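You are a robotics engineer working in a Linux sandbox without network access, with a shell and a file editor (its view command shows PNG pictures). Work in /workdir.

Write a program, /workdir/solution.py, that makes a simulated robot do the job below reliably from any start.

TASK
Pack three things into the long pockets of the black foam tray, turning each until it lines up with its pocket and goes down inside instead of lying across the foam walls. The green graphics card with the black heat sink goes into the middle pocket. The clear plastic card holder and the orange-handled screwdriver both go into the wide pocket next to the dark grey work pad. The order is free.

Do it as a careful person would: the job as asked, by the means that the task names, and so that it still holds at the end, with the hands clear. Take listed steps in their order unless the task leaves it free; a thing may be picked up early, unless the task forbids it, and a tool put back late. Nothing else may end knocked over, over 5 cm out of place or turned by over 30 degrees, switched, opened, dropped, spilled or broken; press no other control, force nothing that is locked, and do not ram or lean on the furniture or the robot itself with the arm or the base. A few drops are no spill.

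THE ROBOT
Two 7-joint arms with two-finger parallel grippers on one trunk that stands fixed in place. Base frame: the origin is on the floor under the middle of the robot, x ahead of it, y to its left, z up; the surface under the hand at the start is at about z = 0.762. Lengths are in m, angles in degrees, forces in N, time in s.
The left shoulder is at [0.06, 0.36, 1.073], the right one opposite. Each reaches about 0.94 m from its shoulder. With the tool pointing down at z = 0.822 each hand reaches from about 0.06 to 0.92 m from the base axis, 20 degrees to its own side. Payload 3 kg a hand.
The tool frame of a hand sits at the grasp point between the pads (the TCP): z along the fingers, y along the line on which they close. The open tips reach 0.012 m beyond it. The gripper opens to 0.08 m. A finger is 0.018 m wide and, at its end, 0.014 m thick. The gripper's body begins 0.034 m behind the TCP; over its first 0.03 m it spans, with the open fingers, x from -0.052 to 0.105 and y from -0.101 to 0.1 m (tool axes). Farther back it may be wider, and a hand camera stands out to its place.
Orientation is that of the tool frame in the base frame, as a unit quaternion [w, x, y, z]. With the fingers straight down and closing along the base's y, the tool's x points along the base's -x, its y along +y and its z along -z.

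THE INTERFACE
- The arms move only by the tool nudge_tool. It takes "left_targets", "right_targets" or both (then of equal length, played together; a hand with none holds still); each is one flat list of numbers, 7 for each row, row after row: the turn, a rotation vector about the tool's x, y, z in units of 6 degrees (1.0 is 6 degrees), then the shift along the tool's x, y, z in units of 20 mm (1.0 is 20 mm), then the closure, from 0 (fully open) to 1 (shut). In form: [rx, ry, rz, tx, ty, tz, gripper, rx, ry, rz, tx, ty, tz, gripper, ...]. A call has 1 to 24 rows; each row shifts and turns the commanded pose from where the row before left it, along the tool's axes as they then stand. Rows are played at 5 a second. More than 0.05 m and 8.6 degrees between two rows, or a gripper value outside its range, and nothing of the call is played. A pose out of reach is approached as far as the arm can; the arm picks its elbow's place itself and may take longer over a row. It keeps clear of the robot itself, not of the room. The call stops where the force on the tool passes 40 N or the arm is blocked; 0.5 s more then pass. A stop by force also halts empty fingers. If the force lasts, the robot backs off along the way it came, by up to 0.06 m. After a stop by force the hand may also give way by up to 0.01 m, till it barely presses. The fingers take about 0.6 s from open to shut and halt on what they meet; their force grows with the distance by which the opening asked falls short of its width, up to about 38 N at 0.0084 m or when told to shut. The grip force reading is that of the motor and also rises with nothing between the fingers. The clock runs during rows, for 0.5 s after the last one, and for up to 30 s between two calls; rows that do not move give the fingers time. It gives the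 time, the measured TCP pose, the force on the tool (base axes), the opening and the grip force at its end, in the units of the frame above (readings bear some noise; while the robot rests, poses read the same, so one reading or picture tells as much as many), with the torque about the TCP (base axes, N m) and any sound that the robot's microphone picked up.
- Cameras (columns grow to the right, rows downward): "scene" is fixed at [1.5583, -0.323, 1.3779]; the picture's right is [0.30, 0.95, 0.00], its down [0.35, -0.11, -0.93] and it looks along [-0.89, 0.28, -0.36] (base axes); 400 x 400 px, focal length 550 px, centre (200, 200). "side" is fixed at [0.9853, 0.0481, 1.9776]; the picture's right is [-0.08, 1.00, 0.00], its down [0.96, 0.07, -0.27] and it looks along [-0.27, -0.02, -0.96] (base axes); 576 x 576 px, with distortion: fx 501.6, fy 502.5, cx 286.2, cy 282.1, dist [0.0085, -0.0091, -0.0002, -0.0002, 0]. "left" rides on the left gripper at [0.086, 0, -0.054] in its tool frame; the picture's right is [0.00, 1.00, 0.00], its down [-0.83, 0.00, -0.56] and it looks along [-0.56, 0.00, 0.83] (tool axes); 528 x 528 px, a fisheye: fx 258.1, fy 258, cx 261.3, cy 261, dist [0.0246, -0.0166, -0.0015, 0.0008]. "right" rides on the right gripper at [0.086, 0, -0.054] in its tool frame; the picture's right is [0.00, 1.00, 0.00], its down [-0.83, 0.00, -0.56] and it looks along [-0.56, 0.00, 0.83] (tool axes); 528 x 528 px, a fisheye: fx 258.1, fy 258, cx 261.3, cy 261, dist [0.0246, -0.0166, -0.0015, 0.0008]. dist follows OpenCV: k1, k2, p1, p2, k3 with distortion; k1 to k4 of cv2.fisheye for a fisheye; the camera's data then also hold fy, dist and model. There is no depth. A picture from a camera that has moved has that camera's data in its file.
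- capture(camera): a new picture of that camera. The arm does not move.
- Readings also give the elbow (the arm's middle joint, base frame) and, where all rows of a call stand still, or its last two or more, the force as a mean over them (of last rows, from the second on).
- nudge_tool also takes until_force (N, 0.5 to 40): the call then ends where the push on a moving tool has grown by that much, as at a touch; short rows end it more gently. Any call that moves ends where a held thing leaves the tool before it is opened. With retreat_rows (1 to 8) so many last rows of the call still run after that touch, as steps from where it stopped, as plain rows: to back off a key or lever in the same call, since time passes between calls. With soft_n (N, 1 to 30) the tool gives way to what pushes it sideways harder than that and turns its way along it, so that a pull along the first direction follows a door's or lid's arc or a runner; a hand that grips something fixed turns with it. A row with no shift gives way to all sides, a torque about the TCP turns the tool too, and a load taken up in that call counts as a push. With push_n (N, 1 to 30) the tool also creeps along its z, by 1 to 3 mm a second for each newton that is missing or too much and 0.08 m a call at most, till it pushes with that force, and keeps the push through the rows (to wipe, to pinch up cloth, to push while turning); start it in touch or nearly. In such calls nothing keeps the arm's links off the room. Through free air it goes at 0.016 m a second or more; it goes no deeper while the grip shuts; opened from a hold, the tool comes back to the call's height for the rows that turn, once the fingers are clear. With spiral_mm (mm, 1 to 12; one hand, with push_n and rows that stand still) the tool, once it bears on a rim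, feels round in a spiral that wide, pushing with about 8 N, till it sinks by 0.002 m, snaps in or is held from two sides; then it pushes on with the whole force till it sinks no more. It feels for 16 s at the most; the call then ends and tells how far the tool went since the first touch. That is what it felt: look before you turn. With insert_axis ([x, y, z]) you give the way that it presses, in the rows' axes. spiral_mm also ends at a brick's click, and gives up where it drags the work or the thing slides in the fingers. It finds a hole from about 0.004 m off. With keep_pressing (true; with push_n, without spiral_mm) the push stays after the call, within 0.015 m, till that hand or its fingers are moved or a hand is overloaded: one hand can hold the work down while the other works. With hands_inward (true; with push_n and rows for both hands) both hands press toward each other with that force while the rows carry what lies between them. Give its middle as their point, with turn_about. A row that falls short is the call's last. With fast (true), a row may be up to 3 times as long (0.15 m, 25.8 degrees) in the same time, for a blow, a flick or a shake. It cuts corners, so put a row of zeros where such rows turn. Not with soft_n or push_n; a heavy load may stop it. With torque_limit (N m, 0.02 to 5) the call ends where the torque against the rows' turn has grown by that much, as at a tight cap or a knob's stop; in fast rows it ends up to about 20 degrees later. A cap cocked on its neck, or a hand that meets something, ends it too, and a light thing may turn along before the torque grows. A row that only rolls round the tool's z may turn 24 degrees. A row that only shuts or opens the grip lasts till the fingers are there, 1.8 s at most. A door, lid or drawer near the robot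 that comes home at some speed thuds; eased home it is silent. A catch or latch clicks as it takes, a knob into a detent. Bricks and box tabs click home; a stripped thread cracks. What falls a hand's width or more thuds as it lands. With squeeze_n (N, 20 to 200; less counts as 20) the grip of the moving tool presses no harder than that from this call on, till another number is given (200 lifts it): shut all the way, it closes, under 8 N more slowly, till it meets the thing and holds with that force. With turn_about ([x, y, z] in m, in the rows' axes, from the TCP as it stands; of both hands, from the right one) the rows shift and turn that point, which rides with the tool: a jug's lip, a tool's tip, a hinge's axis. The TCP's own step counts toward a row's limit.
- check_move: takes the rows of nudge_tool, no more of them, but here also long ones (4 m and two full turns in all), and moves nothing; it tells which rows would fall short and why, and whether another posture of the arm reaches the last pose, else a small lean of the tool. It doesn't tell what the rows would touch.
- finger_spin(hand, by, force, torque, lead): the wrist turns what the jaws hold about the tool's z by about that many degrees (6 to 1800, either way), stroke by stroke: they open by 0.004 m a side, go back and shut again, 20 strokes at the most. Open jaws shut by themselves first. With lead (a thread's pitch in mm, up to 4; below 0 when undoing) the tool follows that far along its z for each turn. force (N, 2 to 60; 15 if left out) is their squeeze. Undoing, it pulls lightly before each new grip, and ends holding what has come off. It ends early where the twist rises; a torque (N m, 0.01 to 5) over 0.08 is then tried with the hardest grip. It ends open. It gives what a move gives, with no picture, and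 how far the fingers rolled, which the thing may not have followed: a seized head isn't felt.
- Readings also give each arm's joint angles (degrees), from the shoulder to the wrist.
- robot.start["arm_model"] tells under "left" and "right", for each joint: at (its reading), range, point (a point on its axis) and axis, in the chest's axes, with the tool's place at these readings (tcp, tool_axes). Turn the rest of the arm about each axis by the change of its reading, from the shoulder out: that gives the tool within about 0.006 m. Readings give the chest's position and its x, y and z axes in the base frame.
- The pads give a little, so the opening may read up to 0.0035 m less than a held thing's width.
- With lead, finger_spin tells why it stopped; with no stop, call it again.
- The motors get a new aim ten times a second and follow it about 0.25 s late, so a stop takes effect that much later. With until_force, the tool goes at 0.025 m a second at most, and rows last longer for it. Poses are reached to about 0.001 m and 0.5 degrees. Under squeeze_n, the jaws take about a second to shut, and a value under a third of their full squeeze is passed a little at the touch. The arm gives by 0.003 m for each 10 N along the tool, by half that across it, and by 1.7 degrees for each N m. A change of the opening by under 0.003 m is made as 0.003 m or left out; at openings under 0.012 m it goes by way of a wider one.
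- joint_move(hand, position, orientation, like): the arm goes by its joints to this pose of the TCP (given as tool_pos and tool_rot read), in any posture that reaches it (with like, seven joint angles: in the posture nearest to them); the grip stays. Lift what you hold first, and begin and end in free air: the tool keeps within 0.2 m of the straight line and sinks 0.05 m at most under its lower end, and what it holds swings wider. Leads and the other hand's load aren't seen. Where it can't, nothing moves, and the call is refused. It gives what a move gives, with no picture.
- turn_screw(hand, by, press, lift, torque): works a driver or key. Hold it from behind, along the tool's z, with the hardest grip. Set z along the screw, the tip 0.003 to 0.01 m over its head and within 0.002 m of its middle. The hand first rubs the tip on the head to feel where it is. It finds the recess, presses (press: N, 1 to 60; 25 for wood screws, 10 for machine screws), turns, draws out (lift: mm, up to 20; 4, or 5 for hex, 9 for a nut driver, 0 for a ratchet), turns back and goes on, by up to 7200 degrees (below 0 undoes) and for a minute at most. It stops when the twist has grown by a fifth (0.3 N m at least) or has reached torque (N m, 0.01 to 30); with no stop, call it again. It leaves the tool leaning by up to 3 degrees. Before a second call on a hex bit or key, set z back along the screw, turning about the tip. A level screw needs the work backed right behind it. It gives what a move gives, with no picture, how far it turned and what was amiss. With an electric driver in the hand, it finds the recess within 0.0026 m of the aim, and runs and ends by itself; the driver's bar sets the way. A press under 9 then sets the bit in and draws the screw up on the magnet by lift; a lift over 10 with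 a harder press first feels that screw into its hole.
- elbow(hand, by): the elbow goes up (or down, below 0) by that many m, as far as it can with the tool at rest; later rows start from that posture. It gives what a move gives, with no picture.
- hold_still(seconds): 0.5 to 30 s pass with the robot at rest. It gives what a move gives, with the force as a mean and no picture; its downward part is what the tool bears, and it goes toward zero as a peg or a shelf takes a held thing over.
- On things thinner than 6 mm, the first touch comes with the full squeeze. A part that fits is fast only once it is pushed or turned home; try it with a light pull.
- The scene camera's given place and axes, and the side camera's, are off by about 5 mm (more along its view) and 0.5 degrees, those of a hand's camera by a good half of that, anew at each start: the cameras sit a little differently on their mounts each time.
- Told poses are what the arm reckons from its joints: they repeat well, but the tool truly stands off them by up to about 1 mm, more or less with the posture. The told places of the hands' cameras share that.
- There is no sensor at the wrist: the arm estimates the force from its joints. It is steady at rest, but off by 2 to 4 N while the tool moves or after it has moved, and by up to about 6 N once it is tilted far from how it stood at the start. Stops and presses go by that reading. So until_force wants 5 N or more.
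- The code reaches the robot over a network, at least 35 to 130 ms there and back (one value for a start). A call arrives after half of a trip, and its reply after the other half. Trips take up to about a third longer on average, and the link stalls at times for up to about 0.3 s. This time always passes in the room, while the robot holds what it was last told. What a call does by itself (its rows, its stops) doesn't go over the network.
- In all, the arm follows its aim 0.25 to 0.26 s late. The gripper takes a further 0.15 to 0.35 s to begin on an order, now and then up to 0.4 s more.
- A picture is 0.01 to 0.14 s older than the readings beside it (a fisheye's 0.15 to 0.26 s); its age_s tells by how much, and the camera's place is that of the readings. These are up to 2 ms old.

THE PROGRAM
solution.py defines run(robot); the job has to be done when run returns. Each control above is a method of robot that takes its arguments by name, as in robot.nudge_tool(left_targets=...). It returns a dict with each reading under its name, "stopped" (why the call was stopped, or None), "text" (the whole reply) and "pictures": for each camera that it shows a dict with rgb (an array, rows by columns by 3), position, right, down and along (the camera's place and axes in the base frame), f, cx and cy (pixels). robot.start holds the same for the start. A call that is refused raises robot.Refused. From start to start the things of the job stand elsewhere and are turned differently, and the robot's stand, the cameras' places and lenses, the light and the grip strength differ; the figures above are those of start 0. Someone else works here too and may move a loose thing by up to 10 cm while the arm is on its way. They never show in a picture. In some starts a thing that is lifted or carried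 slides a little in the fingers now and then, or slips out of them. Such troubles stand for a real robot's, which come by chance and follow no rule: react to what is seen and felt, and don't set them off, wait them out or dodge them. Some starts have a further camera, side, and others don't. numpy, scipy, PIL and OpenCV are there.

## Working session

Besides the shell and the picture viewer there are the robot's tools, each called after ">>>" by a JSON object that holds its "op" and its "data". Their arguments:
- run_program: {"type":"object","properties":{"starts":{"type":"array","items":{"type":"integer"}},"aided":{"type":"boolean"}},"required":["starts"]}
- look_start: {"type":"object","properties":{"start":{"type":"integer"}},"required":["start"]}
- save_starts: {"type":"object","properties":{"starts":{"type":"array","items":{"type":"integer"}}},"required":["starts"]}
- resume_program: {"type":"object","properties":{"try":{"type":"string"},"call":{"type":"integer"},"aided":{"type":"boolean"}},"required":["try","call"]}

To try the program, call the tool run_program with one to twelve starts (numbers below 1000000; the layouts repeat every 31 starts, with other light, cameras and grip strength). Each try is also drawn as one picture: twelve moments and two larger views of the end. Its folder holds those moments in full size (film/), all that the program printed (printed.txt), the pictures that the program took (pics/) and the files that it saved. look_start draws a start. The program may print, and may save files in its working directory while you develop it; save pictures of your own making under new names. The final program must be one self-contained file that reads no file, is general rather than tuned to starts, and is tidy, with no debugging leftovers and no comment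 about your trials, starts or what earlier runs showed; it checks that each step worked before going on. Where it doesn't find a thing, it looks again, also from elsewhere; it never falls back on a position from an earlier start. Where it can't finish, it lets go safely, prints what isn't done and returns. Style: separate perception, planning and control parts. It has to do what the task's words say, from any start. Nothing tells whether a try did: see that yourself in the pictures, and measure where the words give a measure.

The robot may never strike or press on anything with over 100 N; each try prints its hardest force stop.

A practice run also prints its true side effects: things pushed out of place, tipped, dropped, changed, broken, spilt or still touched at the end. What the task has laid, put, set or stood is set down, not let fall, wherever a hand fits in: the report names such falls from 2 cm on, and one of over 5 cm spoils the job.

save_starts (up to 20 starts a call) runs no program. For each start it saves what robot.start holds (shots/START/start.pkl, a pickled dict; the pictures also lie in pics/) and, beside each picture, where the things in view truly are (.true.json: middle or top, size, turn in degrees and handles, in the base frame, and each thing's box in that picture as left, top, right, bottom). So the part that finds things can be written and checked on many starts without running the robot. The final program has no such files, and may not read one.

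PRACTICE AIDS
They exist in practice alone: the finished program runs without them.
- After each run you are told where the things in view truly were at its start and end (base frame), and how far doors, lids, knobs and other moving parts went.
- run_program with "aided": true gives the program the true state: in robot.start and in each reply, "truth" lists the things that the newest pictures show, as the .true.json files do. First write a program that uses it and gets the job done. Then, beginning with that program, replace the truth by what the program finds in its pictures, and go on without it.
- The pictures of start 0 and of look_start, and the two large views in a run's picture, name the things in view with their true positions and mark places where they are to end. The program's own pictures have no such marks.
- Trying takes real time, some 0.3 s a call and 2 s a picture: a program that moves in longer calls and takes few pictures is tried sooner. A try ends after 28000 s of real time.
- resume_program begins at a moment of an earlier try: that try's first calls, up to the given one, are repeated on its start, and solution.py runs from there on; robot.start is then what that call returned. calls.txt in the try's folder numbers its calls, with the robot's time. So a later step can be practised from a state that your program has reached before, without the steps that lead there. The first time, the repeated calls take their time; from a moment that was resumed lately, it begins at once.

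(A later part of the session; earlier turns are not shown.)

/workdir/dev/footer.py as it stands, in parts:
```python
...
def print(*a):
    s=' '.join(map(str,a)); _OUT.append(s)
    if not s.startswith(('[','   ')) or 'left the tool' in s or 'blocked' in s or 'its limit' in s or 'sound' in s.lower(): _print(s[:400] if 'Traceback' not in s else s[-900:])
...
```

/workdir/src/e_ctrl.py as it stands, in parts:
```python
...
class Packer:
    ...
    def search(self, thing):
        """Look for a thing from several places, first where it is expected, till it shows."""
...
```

View /workdir/dev/m.png

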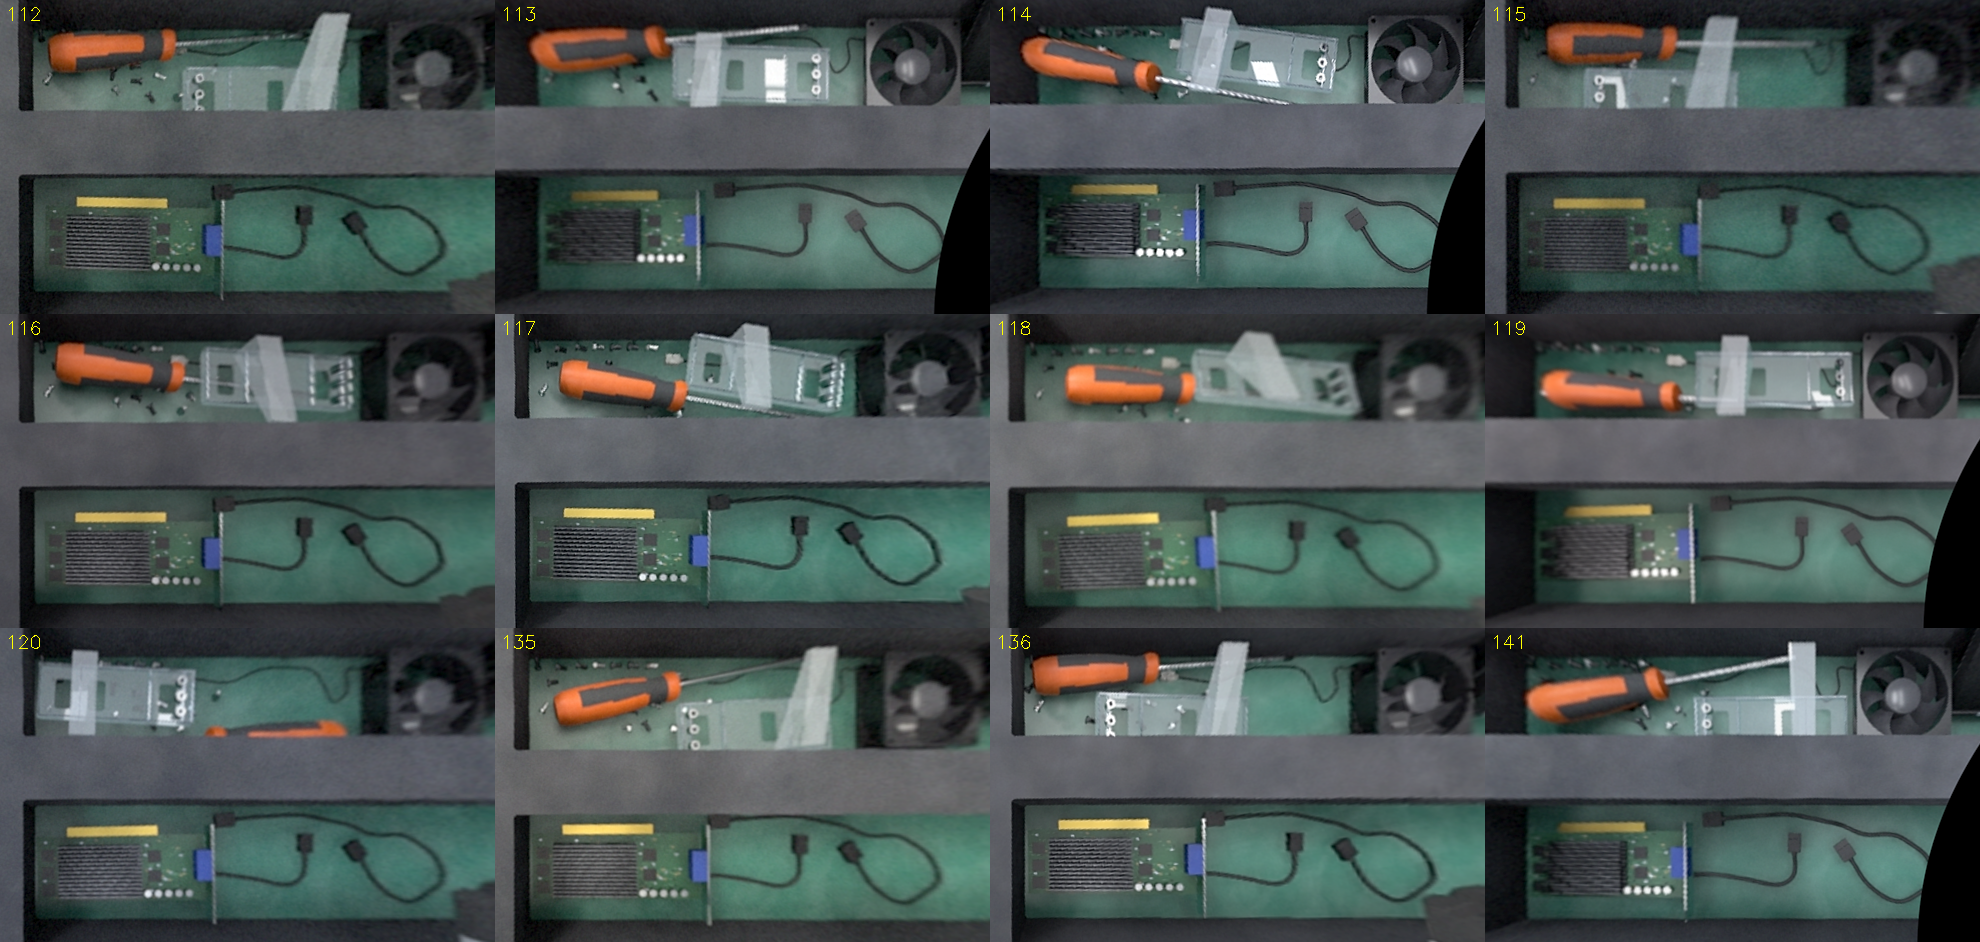

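```bash
cd /workdir/dev && python lg.py 18.116:9,10n,13 18.119:9n,10n,11; grep "check_held: card h" ../runs/018_start116/trace.txt | cut -c1-160; grep -h "check_held" ../runs/01[78]*/trace.txt | python -c "
import sys,re,numpy as np,collections
d=collections.defaultdict(list)
for l in sys.stdin:
    m=re.search(r'check_held: (.*) change (\[.*?\]) ypr(\[.*?\]) (\[.*?\])',l)
    if m: d[m.group(1)].append([max(eval(m.group(4))),*np.abs(eval(m.group(2))),*np.abs(eval(m.group(3)))])
for k,v in d.items(): v=np.array(v); print(k,len(v),np.sort(v[:,0])[:6],np.median(v,0),v.max(0))"
```

```text
[182s c73] check_held: card holder change [-0.1, 0.9, 0.3] ypr[0.0, -0.9, -0.0] [0.08, 0.11, 0.13, 0.34, 0.33, 0.16] w 0.0192 (0.1)
[223s c90] check_held: card holder change [-0.1, 0.1, 0.8] ypr[0.0, 0.5, -0.0] [0.41, 0.41, 0.31] w 0.0192 (0.1)
[230s c94] check_held: card holder change [0.5, 0.0, 0.2] ypr[0.0, -0.8, 0.0] [0.49, 0.41, 0.42] w 0.0192 (0.1)
graphics card 44 [0.43 0.46 0.46 0.47 0.49 0.49] [0.55 0.6  0.3  0.55 0.   0.7  0.  ] [ 0.67  6.1   2.8  10.1   0.   12.    0.  ]
screwdriver 44 [0.49 0.52 0.54 0.54 0.54 0.54] [0.615 0.65  0.2   1.15  0.4   1.2   0.3  ] [ 0.73  6.8   1.9  10.    6.4  12.6   3.5 ]
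card holder 70 [0.33 0.33 0.34 0.34 0.36 0.36] [0.49 0.5  0.25 0.5  0.   0.5  0.  ] [ 0.84  5.3   1.8   5.8   0.   23.1   0.  ]
```

View /workdir/dev/m.png

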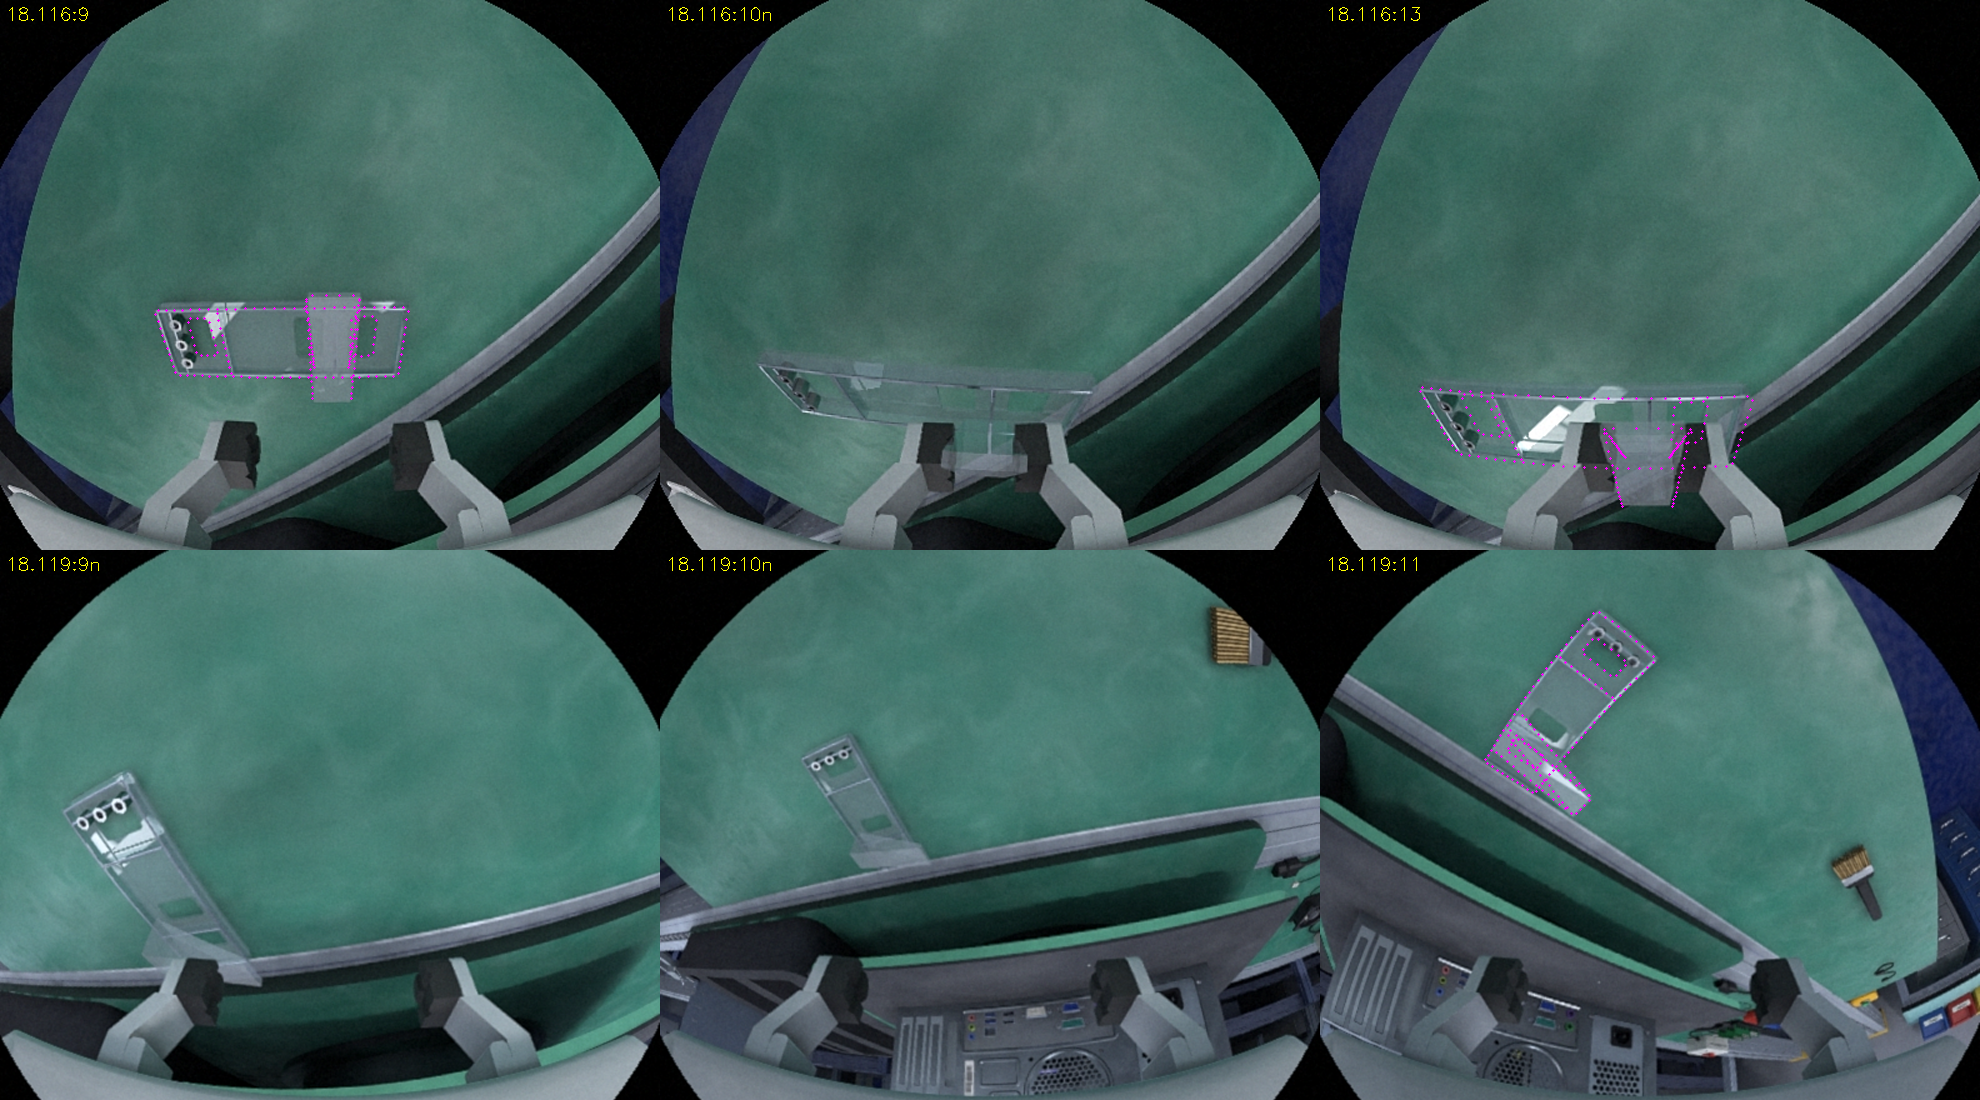

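>>> {"op": "run_program", "data": {"starts": [121,122,123,124,125,126,127,128,129,130,131,132]}}

```text
start 121: the program ran to its end; ended at 227 s after 90 calls; force stops 0; side effects: none; picture: runs/019_start121/film.png
truly, at the start (base frame, m): graphics card middle [0.654, 0.128, 0.77], turned -135.0 degrees; foam tray cable pocket top [0.816, -0.388, 0.777], turned -135.0 degrees; cross screwdriver middle [0.94, -0.129, 0.871], turned -47.0 degrees; foam tray screw pocket top [0.918, -0.286, 0.777], turned -135.0 degrees; clear card holder middle [0.817, 0.195, 0.784], turned -12.0 degrees; side panel middle [0.67, -0.429, 0.935], turned 45.0 degrees
truly, at the end (base frame, m): graphics card middle [0.676, -0.261, 0.788], turned 135.0 degrees; foam tray cable pocket top [0.816, -0.388, 0.777], turned -135.0 degrees; cross screwdriver middle [0.844, -0.185, 0.79], turned -33.0 degrees; foam tray screw pocket top [0.918, -0.286, 0.777], turned -135.0 degrees; clear card holder middle [0.875, -0.251, 0.806], turned -133.0 degrees; side panel middle [0.67, -0.429, 0.935], turned 45.0 degrees
truly, parts that move: fan rotor turns from 0 (shut) to 360 (open) degrees: -0 at the start, -0 to -0 on the way, -0 at the end; processor fan rotor turns from 0 (shut) to 360 (open) degrees: -0 at the start, -0 to -0 on the way, -0 at the end; power supply fan rotor turns from 0 (shut) to 360 (open) degrees: 0 at the start, 0 to 0 on the way, 0 at the end
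All three things are packed.
time 227.3 calls 90 cpu 47

start 122: the program ran to its end; ended at 235 s after 92 calls; force stops 0; side effects: none; picture: runs/019_start122/film.png
truly, at the start (base frame, m): graphics card middle [0.654, 0.128, 0.77], turned -135.0 degrees; foam tray cable pocket top [0.816, -0.388, 0.777], turned -135.0 degrees; cross screwdriver middle [0.94, -0.129, 0.871], turned -47.0 degrees; foam tray screw pocket top [0.918, -0.286, 0.777], turned -135.0 degrees; clear card holder middle [0.782, 0.182, 0.784], turned 65.0 degrees; side panel middle [0.67, -0.429, 0.935], turned 45.0 degrees; wide drive power plug middle [0.713, -0.306, 0.78], turned 52.0 degrees; card slot cover middle [0.965, 0.019, 0.921], turned -132.0 degrees; data plug middle [0.779, -0.294, 0.78], turned 50.0 degrees; drive power cable middle [0.765, -0.354, 0.779]
truly, at the end (base frame, m): graphics card middle [0.682, -0.264, 0.788], turned 134.0 degrees; foam tray cable pocket top [0.816, -0.388, 0.777], turned -135.0 degrees; cross screwdriver middle [0.831, -0.199, 0.79], turned -39.0 degrees; foam tray screw pocket top [0.918, -0.286, 0.777], turned -135.0 degrees; clear card holder middle [0.89, -0.244, 0.812], turned -139.0 degrees; side panel middle [0.67, -0.429, 0.935], turned 45.0 degrees
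truly, parts that move: fan rotor turns from 0 (shut) to 360 (open) degrees: -0 at the start, -0 to -0 on the way, -0 at the end; processor fan rotor turns from 0 (shut) to 360 (open) degrees: -0 at the start, -0 to -0 on the way, -0 at the end
All three things are packed.
time 235.1 calls 92 cpu 48

start 123: the program ran to its end; ended at 225 s after 89 calls; force stops 0; side effects: none; picture: runs/019_start123/film.png
truly, at the start (base frame, m): graphics card middle [0.654, 0.057, 0.77], turned -135.0 degrees; foam tray cable pocket top [0.816, -0.458, 0.777], turned -135.0 degrees; cross screwdriver middle [0.94, -0.199, 0.871], turned -47.0 degrees; foam tray screw pocket top [0.918, -0.357, 0.777], turned -135.0 degrees; clear card holder middle [0.748, 0.181, 0.784], turned 3.0 degrees; side panel middle [0.67, -0.499, 0.935], turned 45.0 degrees; wide drive power plug middle [0.714, -0.377, 0.78], turned 52.0 degrees
truly, at the end (base frame, m): graphics card middle [0.676, -0.332, 0.788], turned 136.0 degrees; foam tray cable pocket top [0.816, -0.458, 0.777], turned -135.0 degrees; cross screwdriver middle [0.838, -0.247, 0.789], turned -48.0 degrees; foam tray screw pocket top [0.918, -0.357, 0.777], turned -135.0 degrees; clear card holder middle [0.815, -0.269, 0.807], turned 46.0 degrees; side panel middle [0.67, -0.499, 0.935], turned 45.0 degrees
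truly, parts that move: fan rotor turns from 0 (shut) to 360 (open) degrees: -0 at the start, -0 to -0 on the way, -0 at the end; processor fan rotor turns from 0 (shut) to 360 (open) degrees: -0 at the start, -0 to -0 on the way, -0 at the end; power supply fan rotor turns from 0 (shut) to 360 (open) degrees: 0 at the start, 0 to 0 on the way, 0 at the end
All three things are packed.
time 225.1 calls 89 cpu 45

start 124: the program ran to its end; ended at 192 s after 72 calls; force stops 0; side effects: none; picture: runs/019_start124/film.png
truly, at the start (base frame, m): graphics card middle [0.422, 0.102, 0.77], turned -90.0 degrees; foam tray cable pocket top [0.901, -0.147, 0.777], turned -90.0 degrees; cross screwdriver middle [0.806, 0.123, 0.871], turned -3.0 degrees; foam tray screw pocket top [0.901, -0.004, 0.777], turned -90.0 degrees; clear card holder middle [0.473, 0.275, 0.784], turned -29.0 degrees; card slot cover middle [0.719, 0.245, 0.921], turned -87.0 degrees; side panel middle [0.827, -0.28, 0.935], turned 90.0 degrees; power supply fan rotor middle [0.715, 0.477, 0.963], turned to 0.0 degrees (shut 0.0, open 360.0); processor fan rotor middle [0.817, 0.339, 0.924], turned to -0.0 degrees (shut 0.0, open 360.0); wide drive power plug middle [0.771, -0.162, 0.78], turned 97.0 degrees; data plug middle [0.809, -0.107, 0.78], turned 95.0 degrees; drive power cable middle [0.841, -0.16, 0.779]; fan plug middle [0.766, 0.025, 0.78], turned 87.0 degrees; narrow supply plug middle [0.884, -0.129, 0.78], turned -1.0 degrees; low-profile memory module middle [0.89, 0.343, 0.885], turned -87.0 degrees; computer case middle [0.887, 0.363, 0.94], turned -87.0 degrees
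truly, at the end (base frame, m): graphics card middle [0.723, -0.143, 0.788], turned 176.0 degrees; foam tray cable pocket top [0.901, -0.147, 0.777], turned -90.0 degrees; cross screwdriver middle [0.773, -0.006, 0.792], turned -9.0 degrees; foam tray screw pocket top [0.901, -0.004, 0.777], turned -90.0 degrees; clear card holder middle [0.84, -0.007, 0.812], turned -90.0 degrees; dust brush middle [0.4, 0.612, 0.768], turned -90.0 degrees; power supply fan rotor middle [0.715, 0.477, 0.963], turned to 0.0 degrees (shut 0.0, open 360.0)
truly, parts that move: power supply fan rotor turns from 0 (shut) to 360 (open) degrees: 0 at the start, 0 to 0 on the way, 0 at the end; processor fan rotor turns from 0 (shut) to 360 (open) degrees: -0 at the start, -0 to -0 on the way, -0 at the end; fan rotor turns from 0 (shut) to 360 (open) degrees: -0 at the start, -0 to -0 on the way, -0 at the end
All three things are packed.
time 191.5 calls 72 cpu 46

start 125: the program ran to its end; ended at 246 s after 94 calls; force stops 0; side effects: none; picture: runs/019_start125/film.png
truly, at the start (base frame, m): graphics card middle [0.654, 0.128, 0.77], turned -135.0 degrees; foam tray cable pocket top [0.816, -0.388, 0.777], turned -135.0 degrees; cross screwdriver middle [0.94, -0.129, 0.871], turned -47.0 degrees; foam tray screw pocket top [0.918, -0.286, 0.777], turned -135.0 degrees; clear card holder middle [0.748, 0.311, 0.784], turned 86.0 degrees; side panel middle [0.67, -0.429, 0.935], turned 45.0 degrees; wide drive power plug middle [0.713, -0.306, 0.78], turned 52.0 degrees
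truly, at the end (base frame, m): graphics card middle [0.681, -0.265, 0.788], turned 135.0 degrees; foam tray cable pocket top [0.816, -0.388, 0.777], turned -135.0 degrees; cross screwdriver middle [0.837, -0.201, 0.789], turned -38.0 degrees; foam tray screw pocket top [0.918, -0.286, 0.777], turned -135.0 degrees; clear card holder middle [0.875, -0.254, 0.807], turned -139.0 degrees; side panel middle [0.67, -0.429, 0.935], turned 45.0 degrees
truly, parts that move: fan rotor turns from 0 (shut) to 360 (open) degrees: -0 at the start, -0 to -0 on the way, -0 at the end; processor fan rotor turns from 0 (shut) to 360 (open) degrees: -0 at the start, -0 to -0 on the way, -0 at the end; power supply fan rotor turns from 0 (shut) to 360 (open) degrees: 0 at the start, 0 to 0 on the way, 0 at the end
All three things are packed.
time 245.6 calls 94 cpu 51

start 126: the program ran to its end; ended at 237 s after 91 calls; force stops 0; side effects: none; picture: runs/019_start126/film.png
truly, at the start (base frame, m): graphics card middle [0.618, 0.163, 0.77], turned -135.0 degrees; foam tray cable pocket top [0.781, -0.352, 0.777], turned -135.0 degrees; cross screwdriver middle [0.904, -0.093, 0.871], turned -47.0 degrees; foam tray screw pocket top [0.883, -0.251, 0.777], turned -135.0 degrees; clear card holder middle [0.73, 0.344, 0.784], turned -93.0 degrees; side panel middle [0.634, -0.393, 0.935], turned 45.0 degrees; card slot cover middle [0.93, 0.054, 0.921], turned -132.0 degrees; wide drive power plug middle [0.678, -0.271, 0.78], turned 52.0 degrees; drive power cable middle [0.73, -0.319, 0.779]; data plug middle [0.744, -0.259, 0.78], turned 50.0 degrees
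truly, at the end (base frame, m): graphics card middle [0.647, -0.228, 0.788], turned 135.0 degrees; foam tray cable pocket top [0.781, -0.352, 0.777], turned -135.0 degrees; cross screwdriver middle [0.817, -0.158, 0.79], turned -32.0 degrees; foam tray screw pocket top [0.883, -0.251, 0.777], turned -135.0 degrees; clear card holder middle [0.855, -0.225, 0.806], turned -134.0 degrees; side panel middle [0.634, -0.393, 0.935], turned 45.0 degrees
truly, parts that move: fan rotor turns from 0 (shut) to 360 (open) degrees: -0 at the start, -0 to -0 on the way, -0 at the end; processor fan rotor turns from 0 (shut) to 360 (open) degrees: -0 at the start, -0 to -0 on the way, -0 at the end; power supply fan rotor turns from 0 (shut) to 360 (open) degrees: 0 at the start, 0 to 0 on the way, 0 at the end
All three things are packed.
time 237.3 calls 91 cpu 52

start 127: the program ran to its end; ended at 332 s after 122 calls; force stops 2, the hardest at 44 N; side effects: none; picture: runs/019_start127/film.png
truly, at the start (base frame, m): graphics card middle [0.618, 0.163, 0.77], turned -135.0 degrees; foam tray cable pocket top [0.781, -0.352, 0.777], turned -135.0 degrees; cross screwdriver middle [0.904, -0.093, 0.871], turned -47.0 degrees; foam tray screw pocket top [0.883, -0.251, 0.777], turned -135.0 degrees; clear card holder middle [0.658, 0.336, 0.784], turned 138.0 degrees; side panel middle [0.634, -0.393, 0.935], turned 45.0 degrees; card slot cover middle [0.93, 0.054, 0.921], turned -132.0 degrees; wide drive power plug middle [0.678, -0.271, 0.78], turned 52.0 degrees; drive power cable middle [0.73, -0.319, 0.779]; narrow supply plug middle [0.782, -0.327, 0.78], turned -46.0 degrees
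truly, at the end (base frame, m): graphics card middle [0.642, -0.226, 0.788], turned 134.0 degrees; foam tray cable pocket top [0.781, -0.352, 0.777], turned -135.0 degrees; cross screwdriver middle [0.799, -0.139, 0.795], turned -33.0 degrees; foam tray screw pocket top [0.883, -0.251, 0.777], turned -135.0 degrees; clear card holder middle [0.83, -0.201, 0.804], turned 47.0 degrees; side panel middle [0.634, -0.393, 0.935], turned 45.0 degrees
truly, parts that move: fan rotor turns from 0 (shut) to 360 (open) degrees: -0 at the start, -0 to -0 on the way, -0 at the end; processor fan rotor turns from 0 (shut) to 360 (open) degrees: -0 at the start, -0 to -0 on the way, -0 at the end; power supply fan rotor turns from 0 (shut) to 360 (open) degrees: 0 at the start, 0 to 0 on the way, 0 at the end
Trouble with the card holder: no hand can take it as it lies.
Trouble with the card holder: no hand can take it as it lies.
Trouble with the card holder: no hand can take it as it lies.
   stop c66: in row 5 (right hand): the force on the tool passed its limit at 40 N (t F [-1.1, 2.2, 2.9] w 0.0797 z 1.0868
   stop c67: in row 4 (right hand): the force on the tool passed its limit at 44 N (t F [-1.4, 0.1, -0.5] w 0.0797 z 1.078
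All three things are packed.
time 332.4 calls 122 cpu 93

start 128: the program ran to its end; ended at 236 s after 92 calls; force stops 0; side effects: none; picture: runs/019_start128/film.png
truly, at the start (base frame, m): graphics card middle [0.618, 0.092, 0.77], turned -135.0 degrees; foam tray cable pocket top [0.781, -0.423, 0.777], turned -135.0 degrees; cross screwdriver middle [0.904, -0.164, 0.871], turned -47.0 degrees; foam tray screw pocket top [0.882, -0.322, 0.777], turned -135.0 degrees; clear card holder middle [0.79, 0.246, 0.784], turned -161.0 degrees; side panel middle [0.634, -0.464, 0.935], turned 45.0 degrees; wide drive power plug middle [0.678, -0.342, 0.78], turned 52.0 degrees; drive power cable middle [0.73, -0.389, 0.779]; data plug middle [0.744, -0.33, 0.78], turned 50.0 degrees; narrow supply plug middle [0.782, -0.398, 0.78], turned -46.0 degrees
truly, at the end (base frame, m): graphics card middle [0.646, -0.293, 0.788], turned 134.0 degrees; foam tray cable pocket top [0.781, -0.423, 0.777], turned -135.0 degrees; cross screwdriver middle [0.79, -0.233, 0.794], turned -51.0 degrees; foam tray screw pocket top [0.882, -0.322, 0.777], turned -135.0 degrees; clear card holder middle [0.848, -0.283, 0.804], turned -142.0 degrees; side panel middle [0.634, -0.464, 0.935], turned 45.0 degrees
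truly, parts that move: fan rotor turns from 0 (shut) to 360 (open) degrees: -0 at the start, -0 to -0 on the way, -0 at the end; processor fan rotor turns from 0 (shut) to 360 (open) degrees: -0 at the start, -0 to -0 on the way, -0 at the end; power supply fan rotor turns from 0 (shut) to 360 (open) degrees: 0 at the start, 0 to 0 on the way, 0 at the end
All three things are packed.
time 236.0 calls 92 cpu 51

start 129: the program ran to its end; ended at 218 s after 87 calls; force stops 0; side effects: none; picture: runs/019_start129/film.png
truly, at the start (base frame, m): graphics card middle [0.689, 0.092, 0.77], turned -135.0 degrees; foam tray cable pocket top [0.852, -0.423, 0.777], turned -135.0 degrees; cross screwdriver middle [0.975, -0.164, 0.871], turned -47.0 degrees; foam tray screw pocket top [0.953, -0.322, 0.777], turned -135.0 degrees; clear card holder middle [0.838, 0.205, 0.784], turned -26.0 degrees; side panel middle [0.705, -0.464, 0.935], turned 45.0 degrees; wide drive power plug middle [0.749, -0.341, 0.78], turned 52.0 degrees; data plug middle [0.814, -0.33, 0.78], turned 50.0 degrees; drive power cable middle [0.8, -0.389, 0.779]; narrow supply plug middle [0.853, -0.398, 0.78], turned -46.0 degrees
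truly, at the end (base frame, m): graphics card middle [0.713, -0.295, 0.788], turned 136.0 degrees; foam tray cable pocket top [0.852, -0.423, 0.777], turned -135.0 degrees; cross screwdriver middle [0.867, -0.213, 0.792], turned -32.0 degrees; foam tray screw pocket top [0.953, -0.322, 0.777], turned -135.0 degrees; clear card holder middle [0.904, -0.282, 0.806], turned -136.0 degrees; side panel middle [0.705, -0.464, 0.935], turned 45.0 degrees
truly, parts that move: fan rotor turns from 0 (shut) to 360 (open) degrees: -0 at the start, -0 to -0 on the way, -0 at the end; processor fan rotor turns from 0 (shut) to 360 (open) degrees: -0 at the start, -0 to -0 on the way, -0 at the end; power supply fan rotor turns from 0 (shut) to 360 (open) degrees: 0 at the start, 0 to 0 on the way, 0 at the end
All three things are packed.
time 217.8 calls 87 cpu 43

start 130: the program ran to its end; ended at 228 s after 90 calls; force stops 0; side effects: none; picture: runs/019_start130/film.png
truly, at the start (base frame, m): graphics card middle [0.654, 0.128, 0.77], turned -135.0 degrees; foam tray cable pocket top [0.816, -0.388, 0.777], turned -135.0 degrees; cross screwdriver middle [0.94, -0.128, 0.871], turned -47.0 degrees; foam tray screw pocket top [0.918, -0.286, 0.777], turned -135.0 degrees; clear card holder middle [0.783, 0.268, 0.784], turned 148.0 degrees; side panel middle [0.67, -0.429, 0.935], turned 45.0 degrees
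truly, at the end (base frame, m): graphics card middle [0.684, -0.262, 0.788], turned 135.0 degrees; foam tray cable pocket top [0.816, -0.388, 0.777], turned -135.0 degrees; cross screwdriver middle [0.837, -0.193, 0.79], turned -44.0 degrees; foam tray screw pocket top [0.918, -0.286, 0.777], turned -135.0 degrees; clear card holder middle [0.874, -0.252, 0.806], turned -135.0 degrees; side panel middle [0.67, -0.429, 0.935], turned 45.0 degrees
truly, parts that move: fan rotor turns from 0 (shut) to 360 (open) degrees: -0 at the start, -0 to -0 on the way, -0 at the end; processor fan rotor turns from 0 (shut) to 360 (open) degrees: -0 at the start, -0 to -0 on the way, -0 at the end
All three things are packed.
time 228.2 calls 90 cpu 48

start 131: the program ran to its end; ended at 240 s after 95 calls; force stops 0; side effects: none; picture: runs/019_start131/film.png
truly, at the start (base frame, m): graphics card middle [0.583, 0.057, 0.77], turned -135.0 degrees; foam tray cable pocket top [0.746, -0.459, 0.777], turned -135.0 degrees; cross screwdriver middle [0.869, -0.199, 0.871], turned -47.0 degrees; foam tray screw pocket top [0.847, -0.357, 0.777], turned -135.0 degrees; clear card holder middle [0.703, 0.222, 0.784], turned -45.0 degrees; side panel middle [0.599, -0.499, 0.935], turned 45.0 degrees; wide drive power plug middle [0.643, -0.377, 0.78], turned 52.0 degrees; data plug middle [0.708, -0.365, 0.78], turned 50.0 degrees
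truly, at the end (base frame, m): graphics card middle [0.615, -0.325, 0.788], turned 134.0 degrees; foam tray cable pocket top [0.746, -0.459, 0.777], turned -135.0 degrees; cross screwdriver middle [0.753, -0.272, 0.789], turned -50.0 degrees; foam tray screw pocket top [0.847, -0.357, 0.777], turned -135.0 degrees; clear card holder middle [0.816, -0.314, 0.806], turned 42.0 degrees; side panel middle [0.599, -0.499, 0.935], turned 45.0 degrees
truly, parts that move: fan rotor turns from 0 (shut) to 360 (open) degrees: -0 at the start, -0 to -0 on the way, -0 at the end; processor fan rotor turns from 0 (shut) to 360 (open) degrees: -0 at the start, -0 to -0 on the way, -0 at the end; power supply fan rotor turns from 0 (shut) to 360 (open) degrees: 0 at the start, 0 to 0 on the way, 0 at the end
All three things are packed.
time 239.9 calls 95 cpu 50

start 132: the program ran to its end; ended at 295 s after 112 calls; force stops 0; side effects: none; picture: runs/019_start132/film.png
truly, at the start (base frame, m): graphics card middle [0.618, 0.092, 0.77], turned -135.0 degrees; foam tray cable pocket top [0.781, -0.423, 0.777], turned -135.0 degrees; cross screwdriver middle [0.904, -0.164, 0.871], turned -47.0 degrees; foam tray screw pocket top [0.883, -0.322, 0.777], turned -135.0 degrees; clear card holder middle [0.696, 0.228, 0.784], turned -13.0 degrees; side panel middle [0.634, -0.464, 0.935], turned 45.0 degrees; wide drive power plug middle [0.678, -0.341, 0.78], turned 52.0 degrees; drive power cable middle [0.73, -0.389, 0.779]; data plug middle [0.744, -0.33, 0.78], turned 50.0 degrees; card slot cover middle [0.93, -0.017, 0.921], turned -132.0 degrees; narrow supply plug middle [0.782, -0.398, 0.78], turned -46.0 degrees; data plug middle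 [0.81, -0.436, 0.78], turned -10.0 degrees; data cable middle [0.817, -0.441, 0.779]; fan plug middle [0.808, -0.205, 0.78], turned 42.0 degrees; fan lead middle [0.879, -0.277, 0.778]
truly, at the end (base frame, m): graphics card middle [0.646, -0.292, 0.788], turned 137.0 degrees; foam tray cable pocket top [0.781, -0.423, 0.777], turned -135.0 degrees; cross screwdriver middle [0.802, -0.23, 0.79], turned -47.0 degrees; foam tray screw pocket top [0.883, -0.322, 0.777], turned -135.0 degrees; clear card holder middle [0.85, -0.288, 0.809], turned -132.0 degrees; side panel middle [0.634, -0.464, 0.935], turned 45.0 degrees
truly, parts that move: fan rotor turns from 0 (shut) to 360 (open) degrees: -0 at the start, -0 to -0 on the way, -0 at the end; processor fan rotor turns from 0 (shut) to 360 (open) degrees: -0 at the start, -0 to -0 on the way, -0 at the end; power supply fan rotor turns from 0 (shut) to 360 (open) degrees: 0 at the start, 0 to 0 on the way, 0 at the end
All three things are packed.
time 295.4 calls 112 cpu 60
```

```bash
cd /workdir && grep -n "holder\|look\|stop\|!!\|elbow\|plan_transfer" runs/019_start127/trace.txt | cut -c1-215 | sed -n '1,3p;17,56p'; sed -n '58,72p' runs/019_start127/calls.txt | tr '\n' ';'
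```

```text
4:[0s c0] sight: card holder False None [0.36, 0.41, 0.39, 0.36, 0.33, 0.3, 0.19, 0.28, 0.2, 0.36, 0.27, 0.35, 0.42, 0.4] (7.3)
5:[19s] elbow left pred [-2.0, -53.0, -12.0, 149.0, -9.0, 84.0, -8.0] real [-2.0, -53.0, -11.0, 148.0, -9.0, 84.0, -8.0] sw 16 -> [-12.0, -52.0, -4.0, 149.0, -4.0, 83.0, -15.0] sw 6 dt 1.1 moved 0.1
6:[26s c6] look: #0 right tool [115.4, -82.1, 989.6] ypr[14.9, -0.1, -0.1] q [6.0, 26.0, 9.0, 94.0, -5.0, 60.0, 46.0] (0.0)
40:[131s c48] look: #8 right tool [36.1, 0.2, 933.1] ypr[-179.6, 19.2, 0.2] q [13.0, 36.0, 16.0, 91.0, -35.0, 54.0, -88.0] (0.0)
42:[131s c48] plan_transfer: None (0.0)
43:Trouble with the card holder: no hand can take it as it lies.
44:[138s c51] look: #9 right tool [441.7, -160.6, 996.6] ypr[29.9, -15.1, 0.1] q [-6.0, 57.0, -5.0, 45.0, 3.0, 63.0, 6.0] (0.0)
45:[138s c51] sight: card holder False [497.0, -129.5, 866.6] ypr[-96.3, 47.2, 179.3] [0.37, 0.33, 0.31, 0.38, 0.38, 0.31, 0.32, 0.27, 0.27, 0.22, 0.28, 0.34, 0.4, 0.39, 0.17, 0.27, 0.28] (1.1)
46:[138s c51] sight: card holder False [497.0, -129.5, 866.6] ypr[-96.3, 47.2, 179.3] [0.37, 0.34, 0.31, 0.38, 0.18, 0.27, 0.21, 0.27, 0.22, 0.13, 0.15, 0.26, 0.39, 0.38, 0.27, 0.33, 0.32, 0.26, 0.42, 0.3, 0.35, 0.3
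47:[146s c53] look: #10 right tool [384.9, -128.2, 1054.9] ypr[-0.1, -14.8, 0.1] q [4.0, 53.0, -13.0, 44.0, 0.0, 72.0, 42.0] (0.0)
48:[146s c53] sight: card holder False [497.0, -129.5, 866.6] ypr[-96.3, 47.2, 179.3] [0.46, 0.41, 0.37, 0.46, 0.4, 0.4, 0.38, 0.31, 0.27, 0.43, 0.45, 0.42, 0.54, 0.53, 0.27, 0.35, 0.29] (1.7)
49:[146s c53] sight: card holder False [497.0, -129.5, 866.6] ypr[-96.3, 47.2, 179.3] [0.46, 0.26, 0.29, 0.11, 0.17, 0.16, 0.38, 0.2, 0.27, 0.45, 0.29, 0.48, 0.53, 0.51, 0.36, 0.42, 0.41, 0.38, 0.2, 0.33, 0.44, 0.33
50:[155s c55] look: #11 right tool [87.6, -46.4, 1125.0] ypr[14.9, 0.0, -0.3] q [21.0, 26.0, -4.0, 74.0, 2.0, 80.0, 46.0] (0.0)
51:[155s c55] sight: card holder True [489.0, -137.4, 870.1] ypr[-125.1, 54.1, 168.4] [0.39, 0.39, 0.43, 0.39, 0.46, 0.46, 0.49, 0.46, 0.46, 0.43, 0.48, 0.38, 0.53, 0.47, 0.37, 0.57, 0.55] (3.5)
52:[155s c55] plan_transfer: None (0.0)
53:Trouble with the card holder: no hand can take it as it lies.
54:[165s c59] look: #12 right tool [460.9, -245.1, 1055.1] ypr[74.7, -15.5, 0.0] q [-14.0, 49.0, -4.0, 49.0, 15.0, 71.0, -50.0] (0.0)
55:[165s c59] sight: card holder False [489.0, -137.4, 870.1] ypr[-125.1, 54.1, 168.4] [0.37, 0.33, 0.28, 0.33, 0.27, 0.39, 0.32, 0.31, 0.35, 0.34, 0.27, 0.26, 0.44, 0.44, 0.21, 0.31, 0.28] (1.1)
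56:[165s c59] sight: card holder False [489.0, -137.4, 870.1] ypr[-125.1, 54.1, 168.4] [0.38, 0.33, 0.22, 0.3, 0.33, 0.13, 0.33, 0.34, 0.35, 0.23, 0.23, 0.12, 0.46, 0.35, 0.45, 0.41, 0.41, 0.42, 0.45, 0.21, 0.3, 0.2
57:[177s c63] look: #13 right tool [434.0, -169.8, 997.6] ypr[29.9, -15.2, -0.1] q [-1.0, 53.0, -13.0, 54.0, 10.0, 59.0, 3.0] (0.0)
58:[177s c63] sight: card holder False [489.0, -137.4, 870.1] ypr[-125.1, 54.1, 168.4] [0.36, 0.37, 0.31, 0.36, 0.19, 0.24, 0.32, 0.15, 0.33, 0.25, 0.23, 0.25, 0.39, 0.42, 0.23, 0.27, 0.25] (1.3)
59:[177s c63] sight: card holder True [565.7, -253.6, 854.8] ypr[78.0, 8.3, 23.6] [0.4, 0.27, 0.37, 0.36, 0.1, 0.13, 0.0, 0.2, 0.24, 0.11, 0.27, 0.18, 0.61, 0.39, 0.6, 0.31, 0.29, 0.34, 0.19, 0.28, 0.27, 0.35, 0.25,
60:[177s c63] plan_transfer: None (3.6)
61:Trouble with the card holder: no hand can take it as it lies.
62:   stop c66: in row 5 (right hand): the force on the tool passed its limit at 40 N (t F [-1.1, 2.2, 2.9] w 0.0797 z 1.0868
63:   stop c67: in row 4 (right hand): the force on the tool passed its limit at 44 N (t F [-1.4, 0.1, -0.5] w 0.0797 z 1.078
64:[201s c71] look: #14 right tool [134.0, -93.8, 1124.8] ypr[75.2, 0.1, 0.2] q [12.0, 22.0, -0.0, 80.0, 0.0, 78.0, -18.0] (0.0)
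65:[201s c71] sight: card holder False [565.7, -253.6, 854.8] ypr[78.0, 8.3, 23.6] [0.46, 0.43, 0.37, 0.38, 0.37, 0.31, 0.41, 0.39, 0.36, 0.39, 0.41, 0.32, 0.5, 0.45, 0.11, 0.14, 0.13] (3.3)
66:[207s c73] look: #15 right tool [166.7, -100.9, 997.8] ypr[89.7, 0.0, -0.3] q [9.0, 29.0, 1.0, 90.0, -1.0, 62.0, -35.0] (0.0)
67:[207s c73] sight: card holder False [565.7, -253.6, 854.8] ypr[78.0, 8.3, 23.6] [0.26, 0.37, 0.34, 0.29, 0.26, 0.3, 0.27, 0.29, 0.35, 0.27, 0.28, 0.26, 0.4, 0.38, 0.0, 0.0, 0.0] (2.2)
68:[212s c75] look: #16 right tool [139.9, -13.6, 976.9] ypr[30.1, 0.2, 0.3] q [19.0, 42.0, -7.0, 70.0, 5.0, 68.0, 27.0] (0.0)
69:[212s c75] sight: card holder False [565.7, -253.6, 854.8] ypr[78.0, 8.3, 23.6] [0.26, 0.47, 0.24, 0.27, 0.34, 0.25, 0.38, 0.29, 0.26, 0.28, 0.32, 0.31, 0.47, 0.4, 0.25, 0.38, 0.39] (1.8)
70:[220s] elbow right pred [12.0, -56.0, -17.0, 149.0, -14.0, 86.0, 3.0] real [13.0, -56.0, -18.0, 149.0, -15.0, 86.0, 4.0] sw 28 -> [-11.0, -53.0, -2.0, 149.0, -1.0, 83.0, -12.0] sw 2 dt 1.4 moved 0.8
71:[226s c80] look: #17 left tool [-52.2, 218.2, 1066.0] ypr[44.9, -14.7, 0.1] q [8.0, 38.0, 14.0, 69.0, -15.0, 61.0, 25.0] (0.0)
72:[226s c80] sight: card holder False [565.7, -253.6, 854.8] ypr[78.0, 8.3, 23.6] [0.57, 0.57, 0.49, 0.57, 0.5, 0.43, 0.28, 0.33, 0.36, 0.3, 0.29, 0.3, 0.59, 0.59, 0.0, 0.0, 0.0] (2.4)
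73:[232s c82] look: #18 left tool [-226.0, 49.9, 1011.5] ypr[-0.1, -0.2, 0.2] q [-2.0, 5.0, 26.0, 122.0, -3.0, 53.0, -19.0] (0.0)
74:[232s c82] sight: card holder True [-308.1, 259.4, 762.0] ypr[-86.2, 0.0, 0.0] [0.65, 0.35, 0.32, 0.32, 0.3, 0.31, 0.32, 0.34, 0.35, 0.31, 0.36, 0.31, 0.66, 0.36, 0.0, 0.0, 0.0] (2.0)
75:[232s c82] plan_transfer: left cost 6.5 grasp [-29.0, -8.0, 35.0] ypr[90.0, 0.0, 0.0] open 0.045 spot [-262.0, 84.7, 762.0] ypr[-80.0, 0.0, 0.0] (3.4)
76:[242s c85] look: #19 left tool [-317.6, 287.7, 857.7] ypr[3.7, -0.3, -0.2] q [-16.0, 29.0, 15.0, 114.0, -11.0, 39.0, -35.0] (0.0)
77:[242s c85] sight: card holder True [-305.7, 258.3, 762.0] ypr[-86.9, 0.0, 0.0] [0.79, 0.8, 0.79, 0.44, 0.35, 0.56, 0.32, 0.29, 0.34, 0.35, 0.31, 0.35, 0.82, 0.82, 0.79, 0.82] (0.7)
78:[242s c85] plan_transfer: left cost 5.0 grasp [-29.0, -8.0, 35.0] ypr[90.0, 0.0, 0.0] open 0.045 spot [-262.0, 84.7, 762.0] ypr[-80.0, 0.0, 0.0] (0.6)
81:[253s c90] look: #20 left tool [-315.9, 286.9, 856.4] ypr[3.3, 0.1, 0.1] q [-15.0, 29.0, 15.0, 114.0, -11.0, 39.0, -35.0] (0.0)
82:[253s c90] check_held: card holder change [1.5, 1.2, -0.7] ypr[0.0, -0.2, 0.0] [0.46, 0.36, 0.36] w 0.0194 (0.1)
58 165.4 s nudge_tool;59 165.5 s capture;60 172.6 s nudge_tool;61 175.2 s nudge_tool;62 177.3 s nudge_tool;63 177.4 s capture;64 188.9 s nudge_tool;65 191.3 s nudge_tool;66 192.7 s nudge_tool;67 194.5 s nudge_tool;68 196.4 s nudge_tool;69 200.0 s nudge_tool;70 201.2 s nudge_tool;71 201.3 s capture;72 206.9 s nudge_tool;
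```

```bash
cd /workdir/dev && grep -n "holder" ../runs/019_start127/trace.txt | sed -n 2p | cut -c1-220; python lg.py 19.127:0,11,13,14n,17n,18; ls ../runs/019_start127/pics | head -80 | tr '\n' ' '; ls ../runs/019_start127/film
```

```text
10:[26s c6] sight: card holder True [497.0, -129.5, 866.6] ypr[-96.3, 47.2, 179.3] [0.27, 0.22, 0.3, 0.25, 0.21, 0.22, 0.35, 0.2, 0.35, 0.39, 0.33, 0.32, 0.45, 0.45] (1.9)
000_left.json 000_left.png 000_right.json 000_right.png 000_scene.json 000_scene.png 000_side.json 000_side.png 008_right.json 008_right.png 012_right.json 012_right.png 019_right.json 019_right.png 027_right.json 027_right.png 039_right.json 039_right.png 046_right.json 046_right.png 052_right.json 052_right.png 055_right.json 055_right.png 064_right.json 064_right.png 068_right.json 068_right.png 071_right.json 071_right.png 074_right.json 074_right.png 079_right.json 079_right.png 084_right.json 084_right.png 094_right.json 094_right.png 096_right.json 096_right.png 099_right.json 099_right.png 105_left.json 105_left.png 107_left.json 107_left.png 111_left.json 111_left.png 117_left.json 117_left.png 123_left.json 123_left.png 129_right.json 129_right.png 135_right.json 135_right.png 139_right.json 139_right.png 148_right.json 148_right.png 151_right.json 151_right.png 00_0s.png
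01_36s.png
02_57s.png
03_74s.png
04_97s.png
05_120s.png
06_137s.png
07_164s.png
08_200s.png
09_240s.png
10_287s.png
11_332s.png
```

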